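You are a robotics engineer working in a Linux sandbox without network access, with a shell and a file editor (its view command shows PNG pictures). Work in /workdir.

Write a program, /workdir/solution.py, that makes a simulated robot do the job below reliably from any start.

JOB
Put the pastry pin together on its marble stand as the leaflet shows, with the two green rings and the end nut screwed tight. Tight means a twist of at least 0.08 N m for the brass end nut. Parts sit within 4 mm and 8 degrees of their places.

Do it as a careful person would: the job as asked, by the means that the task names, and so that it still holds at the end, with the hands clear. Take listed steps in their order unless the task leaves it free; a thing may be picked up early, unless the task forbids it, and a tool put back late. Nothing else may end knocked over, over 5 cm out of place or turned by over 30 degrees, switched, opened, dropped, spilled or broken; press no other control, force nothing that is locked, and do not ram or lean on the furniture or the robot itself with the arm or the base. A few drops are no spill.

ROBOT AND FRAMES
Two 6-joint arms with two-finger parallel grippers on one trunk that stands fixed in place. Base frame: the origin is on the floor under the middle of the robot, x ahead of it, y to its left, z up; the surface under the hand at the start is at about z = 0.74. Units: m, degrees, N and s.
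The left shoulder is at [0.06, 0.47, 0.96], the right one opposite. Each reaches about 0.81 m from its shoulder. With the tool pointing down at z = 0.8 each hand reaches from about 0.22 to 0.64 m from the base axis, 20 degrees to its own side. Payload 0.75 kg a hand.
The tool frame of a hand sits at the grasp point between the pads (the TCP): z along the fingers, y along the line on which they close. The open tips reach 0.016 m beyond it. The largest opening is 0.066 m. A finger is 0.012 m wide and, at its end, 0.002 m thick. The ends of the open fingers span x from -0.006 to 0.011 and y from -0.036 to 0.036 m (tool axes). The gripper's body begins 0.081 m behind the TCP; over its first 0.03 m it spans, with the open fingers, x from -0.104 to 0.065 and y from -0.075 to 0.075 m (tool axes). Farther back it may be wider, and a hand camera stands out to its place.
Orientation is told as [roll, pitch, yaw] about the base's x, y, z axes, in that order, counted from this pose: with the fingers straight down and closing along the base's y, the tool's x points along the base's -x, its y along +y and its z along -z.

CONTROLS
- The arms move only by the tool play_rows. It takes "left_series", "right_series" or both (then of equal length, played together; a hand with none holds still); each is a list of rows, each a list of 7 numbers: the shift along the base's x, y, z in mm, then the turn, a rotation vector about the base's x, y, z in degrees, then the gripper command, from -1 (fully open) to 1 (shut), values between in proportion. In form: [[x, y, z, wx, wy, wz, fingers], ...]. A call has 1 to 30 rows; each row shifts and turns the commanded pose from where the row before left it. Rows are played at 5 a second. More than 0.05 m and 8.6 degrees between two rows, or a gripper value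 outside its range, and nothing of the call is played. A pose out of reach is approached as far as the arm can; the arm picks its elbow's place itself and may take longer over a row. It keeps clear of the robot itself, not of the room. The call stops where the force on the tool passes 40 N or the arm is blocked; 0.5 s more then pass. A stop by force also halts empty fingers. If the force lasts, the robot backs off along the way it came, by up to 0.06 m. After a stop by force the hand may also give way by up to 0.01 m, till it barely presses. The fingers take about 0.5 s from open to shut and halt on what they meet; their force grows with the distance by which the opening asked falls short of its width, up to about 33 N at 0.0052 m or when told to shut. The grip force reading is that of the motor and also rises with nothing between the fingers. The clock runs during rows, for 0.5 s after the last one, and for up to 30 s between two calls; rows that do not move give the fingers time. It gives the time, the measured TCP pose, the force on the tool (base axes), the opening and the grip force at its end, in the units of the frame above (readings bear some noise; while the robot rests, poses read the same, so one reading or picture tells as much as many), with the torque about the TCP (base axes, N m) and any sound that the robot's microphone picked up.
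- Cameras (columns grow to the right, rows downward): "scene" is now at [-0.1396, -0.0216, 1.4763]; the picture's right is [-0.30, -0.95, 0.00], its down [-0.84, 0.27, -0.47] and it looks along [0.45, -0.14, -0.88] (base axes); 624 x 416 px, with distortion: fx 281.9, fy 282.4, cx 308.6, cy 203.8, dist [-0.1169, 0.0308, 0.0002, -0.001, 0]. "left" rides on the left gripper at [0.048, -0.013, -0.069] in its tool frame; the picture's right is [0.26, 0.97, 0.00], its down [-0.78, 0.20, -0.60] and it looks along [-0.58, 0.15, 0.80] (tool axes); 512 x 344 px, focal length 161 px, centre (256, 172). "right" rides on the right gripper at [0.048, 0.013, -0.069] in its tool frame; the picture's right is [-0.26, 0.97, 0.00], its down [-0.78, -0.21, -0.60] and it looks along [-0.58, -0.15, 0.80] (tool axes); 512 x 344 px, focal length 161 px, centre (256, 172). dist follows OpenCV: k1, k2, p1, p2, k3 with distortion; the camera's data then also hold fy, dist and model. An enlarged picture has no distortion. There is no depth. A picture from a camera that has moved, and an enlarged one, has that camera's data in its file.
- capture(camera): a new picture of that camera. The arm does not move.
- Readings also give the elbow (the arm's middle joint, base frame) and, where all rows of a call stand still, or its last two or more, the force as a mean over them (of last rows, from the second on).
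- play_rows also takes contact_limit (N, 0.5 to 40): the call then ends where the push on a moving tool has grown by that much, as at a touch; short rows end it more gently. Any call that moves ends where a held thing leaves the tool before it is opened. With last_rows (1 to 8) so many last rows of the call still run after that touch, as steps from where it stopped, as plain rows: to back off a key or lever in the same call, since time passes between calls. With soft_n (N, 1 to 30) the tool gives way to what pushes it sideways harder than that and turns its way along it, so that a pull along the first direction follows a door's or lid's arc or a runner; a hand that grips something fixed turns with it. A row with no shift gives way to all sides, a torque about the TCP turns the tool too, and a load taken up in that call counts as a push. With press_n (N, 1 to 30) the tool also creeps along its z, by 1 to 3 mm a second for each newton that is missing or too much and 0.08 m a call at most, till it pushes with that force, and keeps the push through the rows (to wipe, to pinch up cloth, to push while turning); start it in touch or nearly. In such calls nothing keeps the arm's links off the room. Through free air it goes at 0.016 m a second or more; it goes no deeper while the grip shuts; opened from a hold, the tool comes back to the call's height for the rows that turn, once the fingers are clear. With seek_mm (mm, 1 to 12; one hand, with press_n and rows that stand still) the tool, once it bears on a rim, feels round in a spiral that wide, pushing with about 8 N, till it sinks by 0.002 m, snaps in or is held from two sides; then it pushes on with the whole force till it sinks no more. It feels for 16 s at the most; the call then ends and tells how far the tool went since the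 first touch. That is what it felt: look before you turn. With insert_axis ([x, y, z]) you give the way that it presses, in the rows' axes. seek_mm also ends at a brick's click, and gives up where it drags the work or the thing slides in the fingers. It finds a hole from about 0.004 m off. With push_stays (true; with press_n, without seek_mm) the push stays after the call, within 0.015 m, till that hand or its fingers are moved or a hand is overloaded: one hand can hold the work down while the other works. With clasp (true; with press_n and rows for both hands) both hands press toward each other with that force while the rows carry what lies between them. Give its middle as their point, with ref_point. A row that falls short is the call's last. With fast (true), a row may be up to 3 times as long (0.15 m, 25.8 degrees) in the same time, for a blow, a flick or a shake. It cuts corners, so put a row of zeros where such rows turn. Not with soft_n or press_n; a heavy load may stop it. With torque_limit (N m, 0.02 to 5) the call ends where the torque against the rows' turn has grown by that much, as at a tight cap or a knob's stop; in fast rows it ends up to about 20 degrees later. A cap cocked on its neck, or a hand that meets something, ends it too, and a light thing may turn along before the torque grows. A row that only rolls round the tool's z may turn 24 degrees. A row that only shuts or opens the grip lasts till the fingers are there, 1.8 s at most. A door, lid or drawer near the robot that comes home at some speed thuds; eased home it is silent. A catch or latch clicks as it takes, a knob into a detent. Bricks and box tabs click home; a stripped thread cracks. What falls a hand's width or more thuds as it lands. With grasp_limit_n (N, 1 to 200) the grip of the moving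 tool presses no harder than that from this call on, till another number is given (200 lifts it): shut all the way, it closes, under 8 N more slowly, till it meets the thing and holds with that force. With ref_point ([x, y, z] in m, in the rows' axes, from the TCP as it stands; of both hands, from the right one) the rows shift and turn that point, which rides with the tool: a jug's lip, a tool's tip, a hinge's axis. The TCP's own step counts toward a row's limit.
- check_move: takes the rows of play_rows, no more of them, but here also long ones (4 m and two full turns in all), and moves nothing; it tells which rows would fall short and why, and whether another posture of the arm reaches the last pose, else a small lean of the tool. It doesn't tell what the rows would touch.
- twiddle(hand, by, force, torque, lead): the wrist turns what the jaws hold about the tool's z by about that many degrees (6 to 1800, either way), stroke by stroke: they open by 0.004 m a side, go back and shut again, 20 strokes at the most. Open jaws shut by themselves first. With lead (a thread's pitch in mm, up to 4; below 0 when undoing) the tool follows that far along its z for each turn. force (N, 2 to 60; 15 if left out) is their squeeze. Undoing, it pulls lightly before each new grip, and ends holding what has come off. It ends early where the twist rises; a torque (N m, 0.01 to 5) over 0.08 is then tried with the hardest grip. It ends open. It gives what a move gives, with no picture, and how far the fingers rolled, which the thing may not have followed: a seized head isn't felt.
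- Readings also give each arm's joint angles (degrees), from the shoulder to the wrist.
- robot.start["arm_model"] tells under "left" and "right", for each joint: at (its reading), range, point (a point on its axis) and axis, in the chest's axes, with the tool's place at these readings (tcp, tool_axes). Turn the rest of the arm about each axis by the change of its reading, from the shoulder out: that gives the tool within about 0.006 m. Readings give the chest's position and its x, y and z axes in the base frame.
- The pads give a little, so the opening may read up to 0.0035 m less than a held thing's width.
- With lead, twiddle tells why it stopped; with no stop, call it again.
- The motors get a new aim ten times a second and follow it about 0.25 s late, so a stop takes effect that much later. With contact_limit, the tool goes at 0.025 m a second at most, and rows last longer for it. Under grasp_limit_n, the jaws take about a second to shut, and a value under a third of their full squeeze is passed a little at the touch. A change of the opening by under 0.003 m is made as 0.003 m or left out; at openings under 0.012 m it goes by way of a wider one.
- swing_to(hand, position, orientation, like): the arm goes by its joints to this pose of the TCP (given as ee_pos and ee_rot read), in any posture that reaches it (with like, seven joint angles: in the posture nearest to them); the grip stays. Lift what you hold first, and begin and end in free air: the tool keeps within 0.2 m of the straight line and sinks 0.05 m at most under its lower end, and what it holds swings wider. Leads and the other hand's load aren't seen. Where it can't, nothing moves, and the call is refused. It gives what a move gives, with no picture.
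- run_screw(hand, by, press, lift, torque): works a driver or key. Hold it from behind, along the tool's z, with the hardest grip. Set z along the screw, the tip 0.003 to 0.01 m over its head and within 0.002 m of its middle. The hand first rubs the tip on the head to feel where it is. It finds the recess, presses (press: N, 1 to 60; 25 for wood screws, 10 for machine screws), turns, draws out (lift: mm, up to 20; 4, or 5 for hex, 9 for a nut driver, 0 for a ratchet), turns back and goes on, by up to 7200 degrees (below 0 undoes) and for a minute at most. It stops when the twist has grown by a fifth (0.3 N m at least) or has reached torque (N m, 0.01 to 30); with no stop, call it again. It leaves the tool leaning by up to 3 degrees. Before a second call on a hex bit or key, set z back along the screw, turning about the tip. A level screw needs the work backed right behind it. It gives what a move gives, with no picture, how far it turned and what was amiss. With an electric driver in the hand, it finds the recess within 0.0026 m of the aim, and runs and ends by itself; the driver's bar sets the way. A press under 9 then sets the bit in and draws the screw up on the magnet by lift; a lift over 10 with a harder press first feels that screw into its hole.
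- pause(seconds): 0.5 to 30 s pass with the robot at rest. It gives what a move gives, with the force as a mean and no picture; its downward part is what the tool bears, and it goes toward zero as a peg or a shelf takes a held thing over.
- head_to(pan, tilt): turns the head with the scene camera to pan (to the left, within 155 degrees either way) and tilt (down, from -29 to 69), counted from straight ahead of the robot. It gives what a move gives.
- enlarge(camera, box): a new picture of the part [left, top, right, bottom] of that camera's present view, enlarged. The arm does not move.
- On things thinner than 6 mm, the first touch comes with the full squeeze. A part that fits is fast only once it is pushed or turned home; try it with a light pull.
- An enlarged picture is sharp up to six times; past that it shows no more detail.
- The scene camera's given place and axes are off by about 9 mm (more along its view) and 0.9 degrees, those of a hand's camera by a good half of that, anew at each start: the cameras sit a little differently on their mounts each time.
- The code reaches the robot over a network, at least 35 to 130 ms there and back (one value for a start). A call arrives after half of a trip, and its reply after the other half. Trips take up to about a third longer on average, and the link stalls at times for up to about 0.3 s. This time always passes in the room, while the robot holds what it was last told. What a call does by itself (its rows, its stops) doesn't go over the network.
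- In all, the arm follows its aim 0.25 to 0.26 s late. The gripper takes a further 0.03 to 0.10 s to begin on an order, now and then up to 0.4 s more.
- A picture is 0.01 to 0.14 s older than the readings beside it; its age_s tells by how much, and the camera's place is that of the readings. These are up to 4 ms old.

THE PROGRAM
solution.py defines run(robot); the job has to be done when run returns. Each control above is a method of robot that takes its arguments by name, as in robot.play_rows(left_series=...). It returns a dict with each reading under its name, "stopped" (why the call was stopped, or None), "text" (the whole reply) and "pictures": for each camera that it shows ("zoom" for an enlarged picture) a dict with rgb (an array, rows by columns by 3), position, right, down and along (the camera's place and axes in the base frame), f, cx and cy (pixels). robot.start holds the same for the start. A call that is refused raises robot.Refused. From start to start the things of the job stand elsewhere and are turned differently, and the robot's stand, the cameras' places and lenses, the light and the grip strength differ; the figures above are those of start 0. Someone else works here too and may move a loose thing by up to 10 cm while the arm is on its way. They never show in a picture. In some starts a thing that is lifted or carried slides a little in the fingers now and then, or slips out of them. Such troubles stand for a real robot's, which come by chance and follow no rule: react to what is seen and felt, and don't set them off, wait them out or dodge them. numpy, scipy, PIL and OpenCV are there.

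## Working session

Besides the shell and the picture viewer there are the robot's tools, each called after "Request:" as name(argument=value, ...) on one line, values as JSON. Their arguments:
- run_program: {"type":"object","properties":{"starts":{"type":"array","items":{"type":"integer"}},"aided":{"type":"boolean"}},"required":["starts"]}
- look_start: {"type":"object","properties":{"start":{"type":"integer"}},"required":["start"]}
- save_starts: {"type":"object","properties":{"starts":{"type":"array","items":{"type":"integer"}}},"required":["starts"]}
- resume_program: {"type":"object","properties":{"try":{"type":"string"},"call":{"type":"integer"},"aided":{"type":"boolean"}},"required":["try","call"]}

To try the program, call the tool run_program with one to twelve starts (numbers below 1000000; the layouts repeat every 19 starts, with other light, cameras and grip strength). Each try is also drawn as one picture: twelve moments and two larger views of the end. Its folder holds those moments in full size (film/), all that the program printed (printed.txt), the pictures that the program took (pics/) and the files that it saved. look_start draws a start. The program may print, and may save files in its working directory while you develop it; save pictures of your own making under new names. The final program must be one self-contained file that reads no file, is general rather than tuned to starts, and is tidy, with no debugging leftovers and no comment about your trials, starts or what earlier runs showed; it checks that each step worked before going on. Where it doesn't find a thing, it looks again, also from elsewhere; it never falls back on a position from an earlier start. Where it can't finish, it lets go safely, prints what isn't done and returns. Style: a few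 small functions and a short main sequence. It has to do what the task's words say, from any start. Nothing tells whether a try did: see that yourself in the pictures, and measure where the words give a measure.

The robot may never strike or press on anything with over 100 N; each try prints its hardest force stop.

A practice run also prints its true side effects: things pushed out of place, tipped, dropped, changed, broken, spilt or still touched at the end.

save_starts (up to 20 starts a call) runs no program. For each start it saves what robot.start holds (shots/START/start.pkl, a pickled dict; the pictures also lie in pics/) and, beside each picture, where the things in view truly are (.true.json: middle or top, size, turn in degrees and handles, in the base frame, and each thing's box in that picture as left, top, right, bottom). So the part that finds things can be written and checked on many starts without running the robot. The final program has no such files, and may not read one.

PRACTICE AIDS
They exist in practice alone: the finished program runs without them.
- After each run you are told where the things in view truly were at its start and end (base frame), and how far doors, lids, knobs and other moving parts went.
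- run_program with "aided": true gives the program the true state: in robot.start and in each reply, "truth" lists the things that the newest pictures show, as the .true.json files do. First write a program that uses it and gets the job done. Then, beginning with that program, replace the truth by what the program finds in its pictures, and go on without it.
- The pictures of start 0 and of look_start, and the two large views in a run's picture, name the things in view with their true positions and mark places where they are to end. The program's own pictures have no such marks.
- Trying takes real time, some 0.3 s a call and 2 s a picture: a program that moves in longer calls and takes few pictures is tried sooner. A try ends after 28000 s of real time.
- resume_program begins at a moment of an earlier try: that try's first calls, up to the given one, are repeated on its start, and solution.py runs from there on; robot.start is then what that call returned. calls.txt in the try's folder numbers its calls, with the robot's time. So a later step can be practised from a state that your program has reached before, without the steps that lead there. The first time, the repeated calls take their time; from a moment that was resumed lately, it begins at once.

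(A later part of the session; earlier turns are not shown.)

```bash
cd /workdir && cat src/a_geom.py src/b_arm.py
```

```text
"""Put the pastry pin together on its stand.

Lengths are in mm, angles in degrees, and poses are 4 x 4 matrices in the base frame.
Every part is found by fitting a model of its edges to the pictures.
"""
from contextlib import suppress
from functools import partial

import cv2
import numpy as np
from numpy.linalg import inv, norm
from scipy.linalg import block_diag
from scipy.spatial import ConvexHull, cKDTree
from scipy.spatial.transform import Rotation

TABLE = 740.0
DECK_FRONT, DECK_TOP = 205, 838


class Trouble(Exception):
    """A step could not be done."""


# ---------------------------------------------------------------- geometry

def unit(v):
    return v / np.maximum(norm(v, axis=-1, keepdims=True), 1e-12)


def pose(position, rotation=np.eye(3)):
    matrix = np.eye(4)
    matrix[:3, :3], matrix[:3, 3] = rotation, position
    return matrix


def shift(x=0, y=0, z=0):
    return pose([x, y, z])


def twist(six):
    return pose(six[:3], cv2.Rodrigues(np.radians(np.array(six[3:], float)))[0])


def turn(x=0, y=0, z=0):
    return twist([0, 0, 0, x, y, z])


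def gap(start, end):
    """The shift and the rotation vector that take one pose to another."""
    spin = Rotation.from_matrix(end[:3, :3] @ start[:3, :3].T)
    return np.r_[end[:3, 3] - start[:3, 3], spin.as_rotvec(degrees=True)]


def nudged(start, six):
    return pose(start[:3, 3] + six[:3], twist(six)[:3, :3] @ start[:3, :3])


def carry(matrix, points):
    return points @ matrix[:3, :3].T + matrix[:3, 3]


def grid(*axes):
    return np.stack(np.meshgrid(*axes), -1).reshape(-1, len(axes)).astype(float)


def spread(*sigmas):
    return np.diag(np.array(sigmas, float) ** 2)


def pivots(frame, angles):
    """The moves that turn things about the y of this frame."""
    return [frame @ turn(y=angle) @ inv(frame) for angle in angles]


def lying(x, y, height, heading):
    """The pose of a thing whose z is level and whose y points up."""
    return shift(x, y, TABLE + height) @ turn(z=heading + 90) @ turn(x=90)


# ---------------------------------------------------------------- shapes

class Lathe:
    """A body turned about z, given by the (z, radius) corners of its outside and its bore."""

    def __init__(self, outer, bore=()):
        self.outer, self.bore = np.array(outer, float), np.array(bore, float).reshape(-1, 2)
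        self.corners = np.vstack([self.circle(z, r, 12)[0] for z, r in self.outer])
        levels = np.arange(self.outer[0, 0], self.outer[-1, 0], 8)
        self.cloud = np.vstack([self.corners] + [self.circle(z, np.interp(z, *self.outer.T), 12)[0] for z in levels])

    @staticmethod
    def circle(z, radius, count):
        angle = np.arange(count) * 2 * np.pi / count
        c, s = np.cos(angle), np.sin(angle)
        return np.c_[c * radius, s * radius, 0 * c + z], np.c_[-s, c, 0 * c]

    def edges(self, eye):
        """Points on the rims and on the outline as seen from eye, with their directions."""
        found = [self.circle(z, r, int(16 + 1.5 * r)) for z, r in np.vstack([self.outer, self.bore]) if r]
        for (z0, r0), (z1, r1) in zip(self.outer, self.outer[1:]):
            if r0 == r1 and z1 - z0 > 3:
                z = np.linspace(z0, z1, int(6 + (z1 - z0) / 5))[1:-1]
                for sign in (1, -1):
                    angle = np.arctan2(eye[1], eye[0]) + sign * np.arccos(r0 / max(r0, norm(eye[:2])))
                    found.append((grid([r0 * np.cos(angle)], [r0 * np.sin(angle)], z), grid([0], [0], 0 * z + 1)))
        return [np.vstack(column) for column in zip(*found)]

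    def hides(self, eye, points):
        """Which points lie behind the body; each ray is sampled where it crosses the bounding cylinder."""
        rays = eye - points + 1e-6
        square = (rays[:, :2] ** 2).sum(1)
        middle = -(points * rays)[:, :2].sum(1) / square
        half = np.sqrt((middle ** 2 + (self.outer[:, 1].max() ** 2 - (points[:, :2] ** 2).sum(1)) / square).clip(0))
        low, high = np.sort((self.outer[[0, -1], 0] - points[:, 2:]) / rays[:, 2:]).T
        first, last = np.maximum(middle - half, low).clip(0, 1), np.minimum(middle + half, high).clip(0, 1)
        steps = first[:, None] + (last - first)[:, None] * np.linspace(0.1, 1, 30) ** 2
        along = points[:, None] + rays[:, None] * steps[..., None]
        radius, z = norm(along[..., :2], axis=2), along[..., 2]
        inside = (z > self.outer[0, 0] + 0.1) & (z < self.outer[-1, 0] - 0.1)
        inside &= radius < np.interp(z, *self.outer.T) - 0.1
        if len(self.bore):
            inside &= radius > np.interp(z, *self.bore.T) + 0.1
        return inside.any(1)


class Solid:
    """A body made of convex pieces, with the straight edges by which it is known."""

    def __init__(self, pieces, lines=(), cloud=None):
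        self.pieces = [np.array(piece, float) for piece in pieces]
        self.corners = np.vstack(self.pieces)
        self.planes = [np.unique(ConvexHull(piece).equations.round(6), axis=0) for piece in self.pieces]
        self.points = self.directions = np.zeros((0, 3))
        for a, b in np.array(lines, float):
            steps = np.linspace(0, 1, int(min(6 + norm(b - a) / 4, 40)))[1:-1, None]
            self.points = np.vstack([self.points, a + steps * (b - a)])
            self.directions = np.vstack([self.directions, 0 * steps + unit(b - a)])
        self.cloud = self.points if cloud is None else cloud

    def edges(self, eye):
        return self.points, self.directions

    def hides(self, eye, points):
        hidden = np.zeros(len(points), bool)
        for planes in self.planes:
            height = points @ planes[:, :3].T + planes[:, 3] + 0.1
            rate = (eye - points) @ planes[:, :3].T + 1e-9
            enter = np.where(rate < 0, -height / rate, 0).max(1)
            leave = np.where(rate > 0, -height / rate, 1).min(1)
            hidden |= np.maximum(enter, 0) < np.minimum(leave, 1)
        return hidden

    def distances(self, points):
        """How near the points come to each piece."""
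        return np.array([(points @ p[:, :3].T + p[:, 3]).max(1).min(initial=99) for p in self.planes])


def stand_shape():
    pieces, lines = [grid([-36, 36], [0, 12.7], [-65, 65])], []
    rim = [(36, 65), (36, -65), (-36, -65), (-36, 65), (36, 65)]
    lines += [((a, y, b), (c, y, d)) for y in (2.9, 12.7) for (a, b), (c, d) in zip(rim, rim[1:])]
    vee = [(-32, 12.7), (-32, 43.2), (-27.2, 43.2), (0, 16), (27.2, 43.2), (32, 43.2), (32, 12.7)]
    for ends in ((36, 60), (-36, -60)):
        pieces += [[(x, y, z) for x, y in half + [(0, 12.7)] for z in ends] for half in (vee[:4], vee[3:])]
        lines += [((*a, z), (*b, z)) for z in ends for a, b in zip(vee, vee[1:])]
        lines += [((*a, ends[0]), (*a, ends[1])) for a in vee[1:-1]]
    return Solid(pieces, lines)


def finger_shape(opening):
    marks = np.array([[9.0, 0.12, 15.84], [-0.8, 0, 15.41], [3.0, 1.58, -2.51], [-21.6, 4.96, -50],
                      [20.2, 3.62, -38], [13.1, 3.46, -45], [-12.6, 5.12, -52], [8.7, 0.79, 17],
                      [20.6, 21.87, -38]])
    body = np.vstack([grid([-0.8, 9], [0.3, 2], [15.5]), grid([-21, 24], [5.3, 24], [-48]),
                      grid([36], [6, 24], [-55]), grid([-20, 30], [7, 25], [-81])])
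    pieces, lines = [], []
    for mirror in ([1, 1, 1], [1, -1, 1]):
        pieces.append((body + [0, opening / 2, 0]) * mirror)
        lines += list(((marks + [0, opening / 2, 0]) * mirror)[[[0, 1], [1, 3], [0, 4], [2, 5], [2, 6], [7, 8]]])
    return Solid(pieces, lines)


def leaflet_shape():
    """A card with a printed frame; it leans back by 30 degrees from its lower edge."""
    lean, lines = turn(z=30), []
    for y, z in ((2, 210), (2, -210), (9.5, 202), (9.5, -202)):
        lines += [((0, y, 0), (0, y, z)), ((0, y, z), (0, 70, z))]
    face = grid([0], np.arange(2, 307, 16), np.arange(-210, 211, 15))
    return Solid([carry(lean, grid([0, -4], [2, 306], [-210, 210]))], carry(lean, np.array(lines)), carry(lean, face))


STAND, LEAFLET = stand_shape(), leaflet_shape()
SPIGOT = [(79, 23.9), (80, 23), (80.01, 15), (88.5, 15), (90, 13.5)]
BARREL = Lathe([(-z, r) for z, r in SPIGOT[::-1]] + SPIGOT, [(-90, 8), (-84, 4.4), (84, 4.4), (90, 8)])
RING = Lathe([(-4.5, 28), (4.5, 28)], [(-4.5, 16.7), (-3.2, 15.4), (3.2, 15.4), (4.5, 16.7)])
KNOB = [(0, 19), (5, 19), (5.01, 12.5), (67.7, 12.5), (70, 11)]
HANDLE = Lathe(KNOB, [(0, 7.3), (5, 4.5), (70, 4.5)])
AXLE = Lathe([(-260, 3), (-259, 4), (-0.01, 4)] + KNOB)
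AXLE_END = Lathe([(-28, 4), (-0.01, 4)] + KNOB)
NUT = Lathe([(0, 13.1), (10.2, 13.1), (14.2, 10.9), (18, 0)], [(0, 5.5), (1.2, 4.3), (12, 4.3), (12.1, 0)])
BULK = Solid([grid([-28, 24], [-75, 75], [-110, -81]), grid([40, 66], [-24, 24], [-90, -65]),
              grid([-104, -58], [-23, 23], [-130, -90]), grid([-25, 25], [-30, 30], [-230, -110])])


# ---------------------------------------------------------------- the arms

UPPER_ARM, FOREARM, HAND = np.array([59.55, 0, 300]), 300, 199.7
LOWEST = np.array([-170, -99, 16, -170, 12, -170])
HIGHEST = np.array([170, 66, 173, 170, 121, 170])
SAG, FRICTION = np.array([[0, -1.0, -0.47, 0, -0.08, 0], [0.27, 0.66, 0.44, 0.1, 0.1, 0.18]])
AIM_NOISE = np.array([0.12, 0.12, 0.17, 0.25, 0.16, 0.28])
LOCAL_ERROR = (0.7, 0.7, 0.7, 0.2, 0.2, 0.2)
ARM_ERROR = spread(*[2] * 6, 15, 15, 8, *LOCAL_ERROR)
CAMERA_MOUNT = {'right': [47.8, 12.65, -69.7, -25.67, -33.38, 100.8],
                'left': [47.8, -12.65, -69.7, -31.14, -23.99, 72.44]}


def smooth(path, most):
    """Whether all postures of the path exist, and no joint turns by more than this from one to the next."""
    return all(q is not None for q in path) and abs(np.diff(path, axis=0)).max() < most


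class Arm:
    """An arm that makes up for the errors of its readings and for the friction in its joints.

    `error` holds what the pictures tell about the readings: six joint offsets, a shift of
    the shoulder, and a small twist of the tool that is good near the last picture only.
    `lead` holds, for each joint, how far its aim must lie ahead: for sag and for friction.
    """

    def __init__(self, robot, name, pair):
        self.robot, self.name, self.pair, self.side = robot, name, pair, 1 if name == 'left' else -1
        pair.append(self)
        chest = pose(np.array(robot.start['chest position']) * 1000, np.array(robot.start['chest axes']).T)
        self.shoulder = chest @ pose(np.array(robot.start['arm_model'][name]['point'][1]) * 1000)
        self.signs = np.array([-self.side, 1, 1, -self.side, 1, -self.side])
        self.home = np.array([0, -20, 118, 0, 80, 0.0])
        self.error, self.doubt = np.zeros(15), ARM_ERROR
        self.lead = np.c_[SAG, FRICTION]
        self.lead_doubt = np.array([np.diag([0.25, w / 5]) ** 2 for w in FRICTION])
        self.command, self.load, self.grip, self.way_back = -1, None, None, None
        self.calibrated = self.aim_known = False
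        self.read(robot.start)
        self.sent, self.seen_from = self.forward(self.joints), self.joints
        self.camera = Thing(name, place=twist(CAMERA_MOUNT[name]), on=self)

    def forward(self, q):
        upper = turn(z=q[0]) @ turn(y=q[1])
        wrist = upper @ pose(UPPER_ARM) @ turn(y=q[2]) @ shift(z=FOREARM)
        return self.shoulder @ wrist @ turn(z=q[3]) @ turn(y=q[4]) @ turn(z=q[5]) @ shift(z=HAND)

    def tool_at(self, q):
        return pose(self.error[6:9]) @ self.forward(q + self.error[:6]) @ twist(self.error[9:])

    @property
    def pose(self):
        return self.tool_at(self.joints)

    def solve(self, target):
        """The joint readings at which the tool truly has this pose; None if out of reach."""
        wrist = inv(self.shoulder) @ pose(-self.error[6:9]) @ target @ inv(twist(self.error[9:])) @ shift(z=-HAND)
        (x, y, z), upper = wrist[:3, 3], norm(UPPER_ARM)
        cosine = (x * x + y * y + z * z - upper ** 2 - FOREARM ** 2) / (2 * upper * FOREARM)
        if abs(cosine) >= 1:
            return None
        bend, kink = np.arccos(cosine), np.arctan2(UPPER_ARM[0], UPPER_ARM[2])
        lean = np.arctan2(np.hypot(x, y), z) - np.arctan2(FOREARM * np.sin(bend), upper + FOREARM * cosine)
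        q = np.degrees([np.arctan2(y, x), lean - kink, bend + kink])
        m = turn(y=-q[1] - q[2]) @ turn(z=-q[0]) @ wrist
        rest = np.arctan2([m[1, 2], np.hypot(m[0, 2], m[1, 2]), m[2, 1]], [m[0, 2], m[2, 2], -m[2, 0]])
        q = np.r_[q, np.degrees(rest)] - self.error[:6]
        return q if (q > LOWEST).all() and (q < HIGHEST).all() else None

    def read(self, reply):
        """Take in a reply; the tool's position is read more finely than the joints and refines them."""
        q = np.delete(reply[self.name + '_joint angles'], 2) * self.signs
        tool = self.forward(q)
        slope = np.array([self.forward(q + d)[:3, 3] - tool[:3, 3] for d in np.eye(6) * 0.01]).T * 100
        miss = np.array(reply[self.name + '_ee_pos']) * 1000 - tool[:3, 3]
        self.joints = q + slope.T @ np.linalg.solve(slope @ slope.T + np.eye(3), miss)
        self.opening = reply[self.name + '_gripper_width'] * 1000
        self.reply = reply

    def order(self, control, **arguments):
        """Work one of the robot's controls; its reply tells about both arms."""
        reply = getattr(self.robot, control)(**arguments)
        for arm in self.pair:
            arm.read(reply)
        return reply

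    def play(self, aims, **options):
        """Send the joints through these aims."""
        for first in range(0, len(aims), 30):
            rows, sent = [], self.sent
            for aim in aims[first:first + 30]:
                step = gap(sent, self.forward(aim))
                step = np.r_[step[:3].round(1), step[3:].round(2)]
                sent = nudged(sent, step)
                rows.append([*map(float, step), self.command])
            reply = self.order('play_rows', **{self.name + '_series': rows}, **options)
            self.sent = sent
            if reply['stopped'] or 'out of reach' in reply['text']:
                self.sent, self.aim_known = self.forward(self.joints), False
                raise Trouble(f'the {self.name} arm was stopped: {reply["stopped"] or "out of reach"}')

    def follow(self, path, learn=True):
        """Move along a path of joint readings, each joint's aim leading it by its friction."""
        sag, friction = self.lead.T
        ways, way = [], np.zeros(6)
        for step in np.diff([self.joints, *path], axis=0):
            way = np.where(abs(step) > 0.02, np.sign(step), way)
            ways.append(way)
        aims = [q + sag + friction * w for q, w in zip([self.joints, *path], [ways[0], *ways])]
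        moved = norm(path[-1] - self.joints)
        self.play([*aims[len(path) == 1:], aims[-1], aims[-1]])
        if learn and self.aim_known:
            self.learn_lead(aims[-1] - self.joints, way, moved)

    def learn_lead(self, needed, way, moved):
        for j, doubt in enumerate(self.lead_doubt):
            doubt += np.diag([min(0.02 + 0.006 * moved, 0.3), min(0.005 + 0.001 * moved, 0.03)]) ** 2
            if way[j]:
                row = np.array([1, way[j]])
                gain = doubt @ row / (row @ doubt @ row + AIM_NOISE[j] ** 2)
                self.lead[j] += gain * (needed[j] - row @ self.lead[j])
                doubt -= np.outer(gain, row @ doubt)
        self.lead[:, 1] = self.lead[:, 1].clip(0.3 * FRICTION, 2.5 * FRICTION)

    def relax(self):
        """Aim at the middle of the joints' friction, so that the arm does not creep while it waits."""
        self.play([self.joints + self.lead[:, 0]])

    def line(self, target, stride=10, learn=True):
        """Move the tool straight to the target, about stride mm in a row."""
        start = self.pose
        whole = gap(start, target)
        count = max(1, int(norm(whole[:3]) / stride), int(norm(whole[3:]) / 3))
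        path = [self.solve(nudged(start, whole * (k + 1) / count)) for k in range(count)]
        if not smooth([self.joints, *path], 45):
            raise Trouble(f'the {self.name} arm cannot reach along its way')
        self.follow(path, learn)

    def settle(self, target, within=1.0, stride=10, learn=True):
        """Go to the target and correct until the tool is there, or rests on something."""
        stuck = 0
        for _ in range(8):
            before = self.pose
            self.line(target, stride, learn and not stuck)
            miss = gap(self.pose, target)
            stuck += norm(gap(before, self.pose)[:3]) < 0.45
            if stuck > 1 or norm(miss[:3]) < within and norm(miss[3:]) < within * 0.6:
                return

    def drag(self, way, stride=2):
        """Shift the tool against friction: what it falls short by is added to the aim."""
        start, extra = self.pose, 1.5
        for _ in range(4):
            self.line(pose(way + unit(way) * extra) @ start, stride, learn=False)
            short = (way - gap(start, self.pose)[:3]) @ unit(way)
            extra += min(short, 3)
            if short < 0.8:
                break
        self.relax()

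    def sweep(self, stops):
        """The path through these postures; the tool's point goes straight wherever the joints can follow."""
        path = [self.joints]
        for stop in stops:
            way = stop - path[-1]
            pace = max(norm(gap(self.forward(q), self.forward(q + way / 20)) / ([28] * 3 + [6] * 3))
                       for q in np.linspace(path[-1], stop, 8))
            even = np.linspace(path[-1], stop, int(pace * 20) + 2)
            points = np.linspace(self.tool_at(path[-1])[:3, 3], self.tool_at(stop)[:3, 3], len(even))
            straight = [self.solve(pose(point, self.tool_at(q)[:3, :3])) for point, q in zip(points, even)]
            path += list(straight if smooth(straight, 12) else even)[1:]
        return path[1:]

    def swing_home(self):
        """Swing to the home posture; this also tells the program where the robot's aim lies."""
        tool = self.forward(self.home)
        angles = Rotation.from_matrix((tool @ turn(y=180))[:3, :3]).as_euler('xyz', degrees=True)
        self.order('swing_to', hand=self.name, position=(tool[:3, 3] / 1000).tolist(), orientation=angles.tolist(),
                   like=np.insert(self.home * self.signs, 2, 0).tolist())
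        self.sent, self.aim_known = tool, True

    def set_fingers(self, opening, **options):
        self.command = float(np.clip(1 - opening / 33, -1, 1))
        self.order('play_rows', **{self.name + '_series': [[0] * 6 + [self.command]] * 3}, **options)

    def holds(self):
        return self.command == 1 and -5 < self.opening - self.grip.width < 2.5

    def fingers(self):
        return Thing('fingers', finger_shape(self.opening), on=self)

    def burden(self):
        """The room that the load takes up, in the tool's frame."""
        return Solid([carry(inv(self.pose) @ self.load.pose, self.load.shape.corners)])

    def hand(self):
        return [self.fingers(), Thing('hand', BULK, on=self)]

    def view(self, points, screens=(), zoom=2.2):
        """A picture of these points from the hand's camera."""
        kept = np.exp(-norm(self.joints - self.seen_from) / 60)
        fade = np.r_[np.ones(9), np.full(6, kept)]
        self.error, self.seen_from = self.error * fade, self.joints
        self.doubt = self.doubt * np.outer(fade, fade) + (1.02 - kept ** 2) * spread(*[0] * 9, *LOCAL_ERROR)
        lens = self.robot.start['pictures'][self.name]
        picture = enlarged(self.robot, self.name, lens, carry(inv(self.camera.pose), points), zoom)
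        return View(self.camera, picture, [self.fingers(), *screens])
```

Request:
run_program(starts=[106,130,125,128,127,104,111,135], aided=true)

```text
start 106: the program ran to its end; ended at 1400 s after 702 calls; force stops 0; side effects: none; picture: runs/051_start106/film.png
truly, at the start (base frame, m): marble pin stand middle [0.473, -0.015, 0.762], turned -91.0 degrees; pin barrel middle [0.388, 0.011, 0.781], turned 180.0 degrees; green gauge ring middle [0.492, -0.164, 0.744], turned -72.0 degrees; green gauge ring middle [0.307, -0.31, 0.744], turned -132.0 degrees; handled axle middle [0.319, -0.038, 0.766], turned 85.0 degrees; loose pin handle middle [0.4, 0.18, 0.775], turned -62.0 degrees; brass end nut middle [0.486, 0.127, 0.749], turned -176.0 degrees; notched rest middle [0.357, -0.039, 0.754], turned -91.0 degrees; orange gauge ring middle [0.475, -0.245, 0.744], turned -90.0 degrees; orange gauge ring middle [0.475, 0.215, 0.744], turned -90.0 degrees; tamarind ball middle [0.39, 0.317, 0.755], turned -97.0 degrees; coconut tart middle [0.475, 0.317, 0.751], turned -90.0 degrees; pastry pin leaflet middle [0.673, 0.009, 0.873], turned -86.0 degrees; coconut tart middle [0.39, 0.393, 0.751], turned -97.0 degrees; pink coconut square middle [0.56, 0.317, 0.754], turned -83.0 degrees; coconut drop middle [0.475, 0.393, 0.754], turned -90.0 degrees
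truly, at the end (base frame, m): marble pin stand middle [0.473, -0.015, 0.762], turned -91.0 degrees; pin barrel middle [0.473, -0.017, 0.79], turned -179.0 degrees; green gauge ring middle [0.472, -0.102, 0.789], turned 179.0 degrees; green gauge ring middle [0.474, 0.068, 0.789], turned -1.0 degrees; handled axle middle [0.473, -0.012, 0.789], turned -1.0 degrees; loose pin handle middle [0.474, 0.109, 0.788], turned -1.0 degrees; brass end nut middle [0.474, 0.153, 0.789], turned 0.0 degrees; short divider middle [0.302, 0.575, 0.759], turned -90.0 degrees; short divider middle [0.331, 0.575, 0.759], turned -90.0 degrees; short divider middle [0.36, 0.575, 0.759], turned -90.0 degrees; coconut tart middle [0.39, 0.393, 0.751], turned -97.0 degrees; long divider middle [0.389, 0.575, 0.759], turned -90.0 degrees; divider rack middle [0.36, 0.575, 0.747], turned -90.0 degrees; long divider middle [0.418, 0.575, 0.759], turned -90.0 degrees; tamarind ball middle [0.39, 0.317, 0.755], turned -97.0 degrees; coconut drop middle [0.475, 0.393, 0.754], turned -90.0 degrees
While trying to move the loose handle aside: the loose handle is not where it was.
While trying to lay the barrel on the stand: held on purpose.
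While trying to fit the left ring: held on purpose.
While trying to fit the axle: held on purpose.
While trying to fit the loose handle: held on purpose.
While trying to screw the nut tight: held on purpose.
The pin is together; the nut took a twist of 0.28 N m.

start 130: the program ran to its end; ended at 1392 s after 759 calls; force stops 0; side effects: none; picture: runs/051_start130/film.png
truly, at the start (base frame, m): marble pin stand middle [0.51, 0.004, 0.762], turned -92.0 degrees; pin barrel middle [0.422, -0.028, 0.781], turned -179.0 degrees; green gauge ring middle [0.526, -0.207, 0.744], turned -86.0 degrees; green gauge ring middle [0.359, -0.321, 0.744], turned -109.0 degrees; handled axle middle [0.355, -0.079, 0.766], turned 87.0 degrees; loose pin handle middle [0.449, 0.202, 0.775], turned -141.0 degrees; brass end nut middle [0.389, 0.168, 0.749], turned -24.0 degrees; tamarind ball middle [0.44, 0.267, 0.755], turned -97.0 degrees; notched rest middle [0.393, -0.079, 0.754], turned -89.0 degrees; orange gauge ring middle [0.525, 0.165, 0.744], turned -90.0 degrees; coconut tart middle [0.525, 0.267, 0.751], turned -90.0 degrees; coconut tart middle [0.44, 0.343, 0.751], turned -97.0 degrees; coconut drop middle [0.525, 0.343, 0.754], turned -90.0 degrees; orange gauge ring middle [0.525, -0.295, 0.744], turned -90.0 degrees; pink coconut square middle [0.61, 0.267, 0.754], turned -83.0 degrees; pastry pin leaflet middle [0.679, -0.075, 0.873], turned -90.0 degrees
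truly, at the end (base frame, m): marble pin stand middle [0.511, 0.004, 0.762], turned -91.0 degrees; pin barrel middle [0.511, 0.008, 0.79], turned -1.0 degrees; green gauge ring middle [0.509, -0.076, 0.789], turned 179.0 degrees; green gauge ring middle [0.513, 0.093, 0.789], turned 179.0 degrees; handled axle middle [0.511, 0.013, 0.789], turned 179.0 degrees; loose pin handle middle [0.514, 0.134, 0.788], turned -1.0 degrees; brass end nut middle [0.352, 0.142, 0.749], turned -89.0 degrees; short divider middle [0.352, 0.525, 0.759], turned -90.0 degrees; short divider middle [0.381, 0.525, 0.759], turned -90.0 degrees; short divider middle [0.41, 0.525, 0.759], turned -90.0 degrees; long divider middle [0.439, 0.525, 0.759], turned -90.0 degrees; divider rack middle [0.41, 0.525, 0.747], turned -90.0 degrees; long divider middle [0.468, 0.525, 0.759], turned -90.0 degrees; coconut tart middle [0.44, 0.343, 0.751], turned -97.0 degrees; tamarind ball middle [0.44, 0.267, 0.755], turned -97.0 degrees; coconut drop middle [0.525, 0.343, 0.754], turned -90.0 degrees
While trying to lay the barrel on the stand: held on purpose.
While trying to fit the left ring: held on purpose.
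While trying to fit the right ring: the green ring has not gone onto its seat.
While trying to fit the axle: held on purpose.
While trying to fit the loose handle: held on purpose.
While trying to screw the nut tight: the left arm was stopped: stopped in row 8 (left hand): the held thing left the tool; the commanded pose is now the measured one.
While trying to screw the nut tight: the end nut is not where it was.
While trying to screw the nut tight: the end nut is not where it was.
While trying to screw the nut tight: the end nut is not where it was.
While trying to screw the nut tight: the end nut is not where it was.
While trying to screw the nut tight: the end nut is not where it was.
While trying to screw the nut tight: the end nut is not where it was.
Not done: screw the nut tight, and the steps after it.

start 125: the program ran to its end; ended at 838 s after 357 calls; force stops 0; side effects: none; picture: runs/051_start125/film.png
truly, at the start (base frame, m): marble pin stand middle [0.473, -0.015, 0.762], turned -91.0 degrees; pin barrel middle [0.388, 0.011, 0.781], turned 180.0 degrees; green gauge ring middle [0.492, -0.164, 0.744], turned -72.0 degrees; green gauge ring middle [0.307, -0.31, 0.744], turned -132.0 degrees; handled axle middle [0.319, -0.038, 0.766], turned 85.0 degrees; loose pin handle middle [0.4, 0.18, 0.775], turned -62.0 degrees; brass end nut middle [0.486, 0.127, 0.749], turned -176.0 degrees; notched rest middle [0.357, -0.039, 0.754], turned -91.0 degrees; orange gauge ring middle [0.475, 0.215, 0.744], turned -90.0 degrees; orange gauge ring middle [0.475, -0.245, 0.744], turned -90.0 degrees; tamarind ball middle [0.39, 0.317, 0.755], turned -97.0 degrees; coconut tart middle [0.475, 0.317, 0.751], turned -90.0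 degrees; coconut tart middle [0.39, 0.393, 0.751], turned -97.0 degrees; pink coconut square middle [0.56, 0.317, 0.754], turned -83.0 degrees; pastry pin leaflet middle [0.673, 0.009, 0.873], turned -86.0 degrees; coconut drop middle [0.475, 0.393, 0.754], turned -90.0 degrees
truly, at the end (base frame, m): marble pin stand middle [0.473, -0.015, 0.762], turned -91.0 degrees; pin barrel middle [0.419, -0.002, 0.79], turned -1.0 degrees; green gauge ring middle [0.492, -0.164, 0.744], turned -72.0 degrees; green gauge ring middle [0.307, -0.31, 0.744], turned -132.0 degrees; handled axle middle [0.318, -0.038, 0.766], turned 96.0 degrees; loose pin handle middle [0.332, 0.197, 0.775], turned -3.0 degrees; brass end nut middle [0.318, 0.346, 0.749], turned 55.0 degrees; short divider middle [0.302, 0.575, 0.759], turned -90.0 degrees; short divider middle [0.331, 0.575, 0.759], turned -90.0 degrees; short divider middle [0.36, 0.575, 0.759], turned -90.0 degrees; coconut tart middle [0.39, 0.393, 0.751], turned -97.0 degrees; long divider middle [0.389, 0.575, 0.759], turned -90.0 degrees; divider rack middle [0.36, 0.575, 0.747], turned -90.0 degrees; long divider middle [0.418, 0.575, 0.759], turned -90.0 degrees; tamarind ball middle [0.39, 0.317, 0.755], turned -97.0 degrees; coconut drop middle [0.475, 0.393, 0.754], turned -90.0 degrees
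While trying to lay the barrel on the stand: dropped on purpose.
While trying to lay the barrel on the stand: the right hand does not see the stand.
While trying to lay the barrel on the stand: the right hand does not see the stand.
While trying to lay the barrel on the stand: the stand is not found.
While trying to lay the barrel on the stand: the right hand does not see the stand.
While trying to lay the barrel on the stand: the right hand does not see the stand.
While trying to lay the barrel on the stand: the stand is not found.
While trying to lay the barrel on the stand: the right hand does not see the stand.
While trying to lay the barrel on the stand: the stand is not found.
While trying to lay the barrel on the stand: the right hand does not see the stand.
While trying to lay the barrel on the stand: the right hand does not see the stand.
While trying to lay the barrel on the stand: the right hand does not see the stand.
Not done: lay the barrel on the stand, and the steps after it.

start 128: the program ran to its end; ended at 1296 s after 665 calls; force stops 0; side effects: none; picture: runs/051_start128/film.png
truly, at the start (base frame, m): marble pin stand middle [0.466, 0.027, 0.762], turned -84.0 degrees; pin barrel middle [0.362, 0.078, 0.781], turned -177.0 degrees; green gauge ring middle [0.409, -0.093, 0.744], turned -85.0 degrees; green gauge ring middle [0.35, -0.197, 0.744], turned 74.0 degrees; handled axle middle [0.296, 0.026, 0.766], turned 88.0 degrees; loose pin handle middle [0.305, 0.294, 0.775], turned -99.0 degrees; brass end nut middle [0.427, 0.156, 0.749], turned 10.0 degrees; notched rest middle [0.334, 0.027, 0.754], turned -88.0 degrees; orange gauge ring middle [0.475, 0.265, 0.744], turned -90.0 degrees; tamarind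 ball middle [0.39, 0.367, 0.755], turned -97.0 degrees; coconut tart middle [0.475, 0.367, 0.751], turned -90.0 degrees; orange gauge ring middle [0.475, -0.195, 0.744], turned -90.0 degrees; pastry pin leaflet middle [0.665, 0.051, 0.873], turned -81.0 degrees; coconut tart middle [0.39, 0.443, 0.751], turned -97.0 degrees; pink coconut square middle [0.56, 0.367, 0.754], turned -83.0 degrees; coconut drop middle [0.475, 0.443, 0.754], turned -90.0 degrees
truly, at the end (base frame, m): marble pin stand middle [0.465, 0.027, 0.762], turned -84.0 degrees; pin barrel middle [0.465, 0.026, 0.79], turned 6.0 degrees; green gauge ring middle [0.474, -0.058, 0.789], turned -174.0 degrees; green gauge ring middle [0.457, 0.111, 0.789], turned -174.0 degrees; handled axle middle [0.465, 0.031, 0.789], turned -174.0 degrees; loose pin handle middle [0.453, 0.151, 0.788], turned -174.0 degrees; brass end nut middle [0.448, 0.195, 0.789], turned -174.0 degrees; coconut tart middle [0.39, 0.443, 0.751], turned -97.0 degrees; tamarind ball middle [0.39, 0.367, 0.755], turned -97.0 degrees; short divider middle [0.302, 0.625, 0.759], turned -90.0 degrees; short divider middle [0.331, 0.625, 0.759], turned -90.0 degrees; short divider middle [0.36, 0.625, 0.759], turned -90.0 degrees; coconut drop middle [0.475, 0.443, 0.754], turned -90.0 degrees; long divider middle [0.389, 0.625, 0.759], turned -90.0 degrees; divider rack middle [0.36, 0.625, 0.747], turned -90.0 degrees; long divider middle [0.418, 0.625, 0.759], turned -90.0 degrees
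While trying to fit the left ring: dropped on purpose.
While trying to screw the nut tight: the thread has not taken.
While trying to screw the nut tight: the thread has not taken.
The pin is together; the nut took a twist of 0.11 N m.

start 127: the program ran to its end; ended at 406 s after 182 calls; force stops 0; side effects: none; picture: runs/051_start127/film.png
truly, at the start (base frame, m): marble pin stand middle [0.568, -0.005, 0.762], turned 99.0 degrees; pin barrel middle [0.466, 0.035, 0.781], turned -179.0 degrees; green gauge ring middle [0.542, 0.11, 0.744], turned 89.0 degrees; green gauge ring middle [0.486, -0.217, 0.744], turned -167.0 degrees; handled axle middle [0.399, -0.017, 0.766], turned 87.0 degrees; loose pin handle middle [0.452, 0.235, 0.775], turned -152.0 degrees; brass end nut middle [0.362, 0.23, 0.749], turned 49.0 degrees; tamarind ball middle [0.49, 0.367, 0.755], turned -97.0 degrees; notched rest middle [0.437, -0.016, 0.754], turned -89.0 degrees; orange gauge ring middle [0.575, 0.265, 0.744], turned -90.0 degrees; coconut tart middle [0.49, 0.443, 0.751], turned -97.0 degrees; coconut tart middle [0.575, 0.367, 0.751], turned -90.0 degrees; orange gauge ring middle [0.575, -0.195, 0.744], turned -90.0 degrees; coconut drop middle [0.575, 0.443, 0.754], turned -90.0 degrees; pink coconut square middle [0.66, 0.367, 0.754], turned -83.0 degrees
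truly, at the end (base frame, m): marble pin stand middle [0.568, -0.005, 0.762], turned 99.0 degrees; pin barrel middle [0.569, -0.009, 0.79], turned 9.0 degrees; green gauge ring middle [0.552, 0.097, 0.768], turned 8.0 degrees; green gauge ring middle [0.486, -0.217, 0.744], turned -167.0 degrees; handled axle middle [0.398, -0.016, 0.766], turned 38.0 degrees; loose pin handle middle [0.426, 0.172, 0.775], turned -152.0 degrees; brass end nut middle [0.362, 0.23, 0.749], turned 49.0 degrees; short divider middle [0.402, 0.625, 0.759], turned -90.0 degrees; coconut tart middle [0.49, 0.443, 0.751], turned -97.0 degrees; short divider middle [0.431, 0.625, 0.759], turned -90.0 degrees; tamarind ball middle [0.49, 0.367, 0.755], turned -97.0 degrees; short divider middle [0.46, 0.625, 0.759], turned -90.0 degrees; divider rack middle [0.46, 0.625, 0.747], turned -90.0 degrees; long divider middle [0.489, 0.625, 0.759], turned -90.0 degrees; long divider middle [0.518, 0.625, 0.759], turned -90.0 degrees; coconut drop middle [0.575, 0.443, 0.754], turned -90.0 degrees
While trying to move the loose handle aside: the loose handle is not where it was.
While trying to fit the left ring: dropped on purpose.
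While trying to fit the left ring: the green ring is not found.
While trying to fit the left ring: the green ring is not found.
While trying to fit the left ring: the green ring is not found.
While trying to fit the left ring: the green ring is not found.
While trying to fit the left ring: the green ring is not found.
While trying to fit the left ring: the green ring is not found.
While trying to fit the left ring: the green ring is not found.
While trying to fit the left ring: the green ring is not found.
While trying to fit the left ring: the green ring is not found.
While trying to fit the left ring: the green ring is not found.
Not done: fit the left ring, and the steps after it.

start 104: the program ran to its end; ended at 1118 s after 542 calls; force stops 0; side effects: pin axle on the floor; picture: runs/051_start104/film.png
truly, at the start (base frame, m): marble pin stand middle [0.516, -0.008, 0.762], turned -85.0 degrees; pin barrel middle [0.417, 0.009, 0.781], turned -175.0 degrees; green gauge ring middle [0.499, -0.125, 0.744], turned -97.0 degrees; green gauge ring middle [0.393, -0.278, 0.744], turned 77.0 degrees; handled axle middle [0.354, -0.047, 0.766], turned 91.0 degrees; loose pin handle middle [0.364, 0.246, 0.775], turned -80.0 degrees; brass end nut middle [0.551, 0.133, 0.749], turned 3.0 degrees; notched rest middle [0.391, -0.043, 0.754], turned -85.0 degrees; orange gauge ring middle [0.525, 0.215, 0.744], turned -90.0 degrees; tamarind ball middle [0.44, 0.317, 0.755], turned -97.0 degrees; coconut tart middle [0.525, 0.317, 0.751], turned -90.0 degrees; orange gauge ring middle [0.525, -0.245, 0.744], turned -90.0 degrees; coconut tart middle [0.44, 0.393, 0.751], turned -97.0 degrees; pastry pin leaflet middle [0.699, -0.006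, 0.873], turned -92.0 degrees; coconut drop middle [0.525, 0.393, 0.754], turned -90.0 degrees; pink coconut square middle [0.61, 0.317, 0.754], turned -83.0 degrees
truly, at the end (base frame, m): marble pin stand middle [0.512, -0.012, 0.762], turned -99.0 degrees; pin barrel middle [0.511, -0.012, 0.79], turned -9.0 degrees; green gauge ring middle [0.498, -0.096, 0.789], turned 171.0 degrees; green gauge ring middle [0.525, 0.073, 0.789], turned 171.0 degrees; handled axle middle [0.532, -0.473, 0.013], turned 11.0 degrees; loose pin handle middle [0.364, 0.246, 0.775], turned -80.0 degrees; brass end nut middle [0.417, 0.201, 0.749], turned -135.0 degrees; short divider middle [0.352, 0.575, 0.759], turned -90.0 degrees; short divider middle [0.381, 0.575, 0.759], turned -90.0 degrees; short divider middle [0.41, 0.575, 0.759], turned -90.0 degrees; coconut tart middle [0.44, 0.393, 0.751], turned -97.0 degrees; long divider middle [0.439, 0.575, 0.759], turned -90.0 degrees; divider rack middle [0.41, 0.575, 0.747], turned -90.0 degrees; long divider middle [0.468, 0.575, 0.759], turned -90.0 degrees; tamarind ball middle [0.44, 0.317, 0.755], turned -97.0 degrees; coconut drop middle [0.525, 0.393, 0.754], turned -90.0 degrees
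While trying to fit the axle: dropped on purpose.
While trying to fit the axle: the right hand cannot reach the axle.
While trying to fit the axle: the right hand has not got the axle.
While trying to fit the axle: the right hand cannot reach the axle.
While trying to fit the axle: the right hand cannot reach the axle.
While trying to fit the axle: the right hand cannot reach the axle.
While trying to fit the axle: the right hand cannot reach the axle.
While trying to fit the axle: the right hand cannot reach the axle.
While trying to fit the axle: the right hand cannot reach the axle.
While trying to fit the axle: the right hand cannot reach the axle.
While trying to fit the axle: the right hand cannot reach the axle.
While trying to fit the axle: the right hand cannot reach the axle.
Not done: fit the axle, and the steps after it.

start 111: the program ran to its end; ended at 1059 s after 588 calls; force stops 0; side effects: none; picture: runs/051_start111/film.png
truly, at the start (base frame, m): marble pin stand middle [0.51, 0.004, 0.762], turned -92.0 degrees; pin barrel middle [0.422, -0.028, 0.781], turned -179.0 degrees; green gauge ring middle [0.526, -0.207, 0.744], turned -86.0 degrees; green gauge ring middle [0.359, -0.321, 0.744], turned -109.0 degrees; handled axle middle [0.355, -0.079, 0.766], turned 87.0 degrees; loose pin handle middle [0.448, 0.202, 0.775], turned -141.0 degrees; brass end nut middle [0.389, 0.168, 0.749], turned -24.0 degrees; notched rest middle [0.393, -0.079, 0.754], turned -89.0 degrees; orange gauge ring middle [0.525, -0.295, 0.744], turned -90.0 degrees; tamarind ball middle [0.44, 0.267, 0.755], turned -97.0 degrees; orange gauge ring middle [0.525, 0.165, 0.744], turned -90.0 degrees; coconut tart middle [0.525,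 0.267, 0.751], turned -90.0 degrees; coconut tart middle [0.44, 0.343, 0.751], turned -97.0 degrees; pastry pin leaflet middle [0.679, -0.075, 0.873], turned -90.0 degrees; coconut drop middle [0.525, 0.343, 0.754], turned -90.0 degrees; pink coconut square middle [0.61, 0.267, 0.754], turned -83.0 degrees
truly, at the end (base frame, m): marble pin stand middle [0.511, 0.004, 0.762], turned -92.0 degrees; pin barrel middle [0.511, 0.007, 0.79], turned -2.0 degrees; green gauge ring middle [0.509, -0.078, 0.789], turned 178.0 degrees; green gauge ring middle [0.513, 0.092, 0.789], turned 178.0 degrees; handled axle middle [0.511, 0.012, 0.789], turned 179.0 degrees; loose pin handle middle [0.459, 0.288, 0.756], turned 44.0 degrees; brass end nut middle [0.389, 0.168, 0.749], turned -24.0 degrees; short divider middle [0.352, 0.525, 0.759], turned -90.0 degrees; short divider middle [0.381, 0.525, 0.759], turned -90.0 degrees; short divider middle [0.41, 0.525, 0.759], turned -90.0 degrees; long divider middle [0.439, 0.525, 0.759], turned -90.0 degrees; divider rack middle [0.41, 0.525, 0.747], turned -90.0 degrees; long divider middle [0.468, 0.525, 0.759], turned -90.0 degrees; coconut tart middle [0.437, 0.349, 0.751], turned -96.0 degrees; tamarind ball middle [0.439, 0.263, 0.755], turned -100.0 degrees; coconut drop middle [0.525, 0.343, 0.754], turned -90.0 degrees
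While trying to fit the loose handle: dropped on purpose.
While trying to fit the loose handle: the loose handle is not where it was.
While trying to fit the loose handle: the left hand cannot reach the loose handle.
While trying to fit the loose handle: the left hand cannot reach the loose handle.
While trying to fit the loose handle: the left hand cannot reach the loose handle.
While trying to fit the loose handle: the loose handle is not where it was.
While trying to fit the loose handle: the loose handle is not where it was.
While trying to fit the loose handle: the left hand cannot reach the loose handle.
While trying to fit the loose handle: the left hand cannot reach the loose handle.
While trying to fit the loose handle: the loose handle is not where it was.
While trying to fit the loose handle: the loose handle is not where it was.
While trying to fit the loose handle: the left hand cannot reach the loose handle.
Not done: fit the loose handle, and the steps after it.

start 135: the program ran to its end; ended at 1223 s after 602 calls; force stops 0; side effects: pin ring spare1 was pushed out of place; picture: runs/051_start135/film.png
truly, at the start (base frame, m): marble pin stand middle [0.457, -0.104, 0.762], turned -94.0 degrees; pin barrel middle [0.375, -0.084, 0.781], turned 179.0 degrees; green gauge ring middle [0.46, -0.235, 0.744], turned 11.0 degrees; green gauge ring middle [0.309, -0.351, 0.744], turned 93.0 degrees; handled axle middle [0.305, -0.132, 0.766], turned 84.0 degrees; loose pin handle middle [0.385, 0.137, 0.775], turned 126.0 degrees; brass end nut middle [0.467, 0.003, 0.749], turned -133.0 degrees; notched rest middle [0.343, -0.133, 0.754], turned -92.0 degrees; orange gauge ring middle [0.475, 0.115, 0.744], turned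 -90.0 degrees; tamarind ball middle [0.39, 0.217, 0.755], turned -97.0 degrees; orange gauge ring middle [0.475, -0.345, 0.744], turned -90.0 degrees; coconut tart middle [0.475, 0.217, 0.751], turned -90.0 degrees; pastry pin leaflet middle [0.623, -0.112, 0.873], turned -90.0 degrees; coconut tart middle [0.39, 0.293, 0.751], turned -97.0 degrees; pink coconut square middle [0.56, 0.217, 0.754], turned -83.0 degrees; coconut drop middle [0.475, 0.293, 0.754], turned -90.0 degrees
truly, at the end (base frame, m): marble pin stand middle [0.458, -0.105, 0.762], turned -95.0 degrees; pin barrel middle [0.458, -0.105, 0.79], turned -15.0 degrees; green gauge ring middle [0.451, -0.189, 0.789], turned 175.0 degrees; green gauge ring middle [0.465, -0.021, 0.789], turned -5.0 degrees; handled axle middle [0.459, -0.101, 0.789], turned 176.0 degrees; loose pin handle middle [0.468, 0.02, 0.788], turned -4.0 degrees; brass end nut middle [0.471, 0.064, 0.789], turned -4.0 degrees; short divider middle [0.302, 0.475, 0.759], turned -90.0 degrees; short divider middle [0.331, 0.475, 0.759], turned -90.0 degrees; short divider middle [0.36, 0.475, 0.759], turned -90.0 degrees; long divider middle [0.389, 0.475, 0.759], turned -90.0 degrees; divider rack middle [0.36, 0.475, 0.747], turned -90.0 degrees; long divider middle [0.418, 0.475, 0.759], turned -90.0 degrees; coconut tart middle [0.39, 0.293, 0.751], turned -97.0 degrees; pink coconut square middle [0.39, 0.657, 0.754], turned -97.0 degrees; orange gauge ring middle [0.475, -0.345, 0.744], turned -90.0 degrees
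While trying to fit the right ring: the green ring is not seen in line with its seat.
While trying to screw the nut tight: dropped on purpose.
The pin is together; the nut took a twist of 0.21 N m.
```

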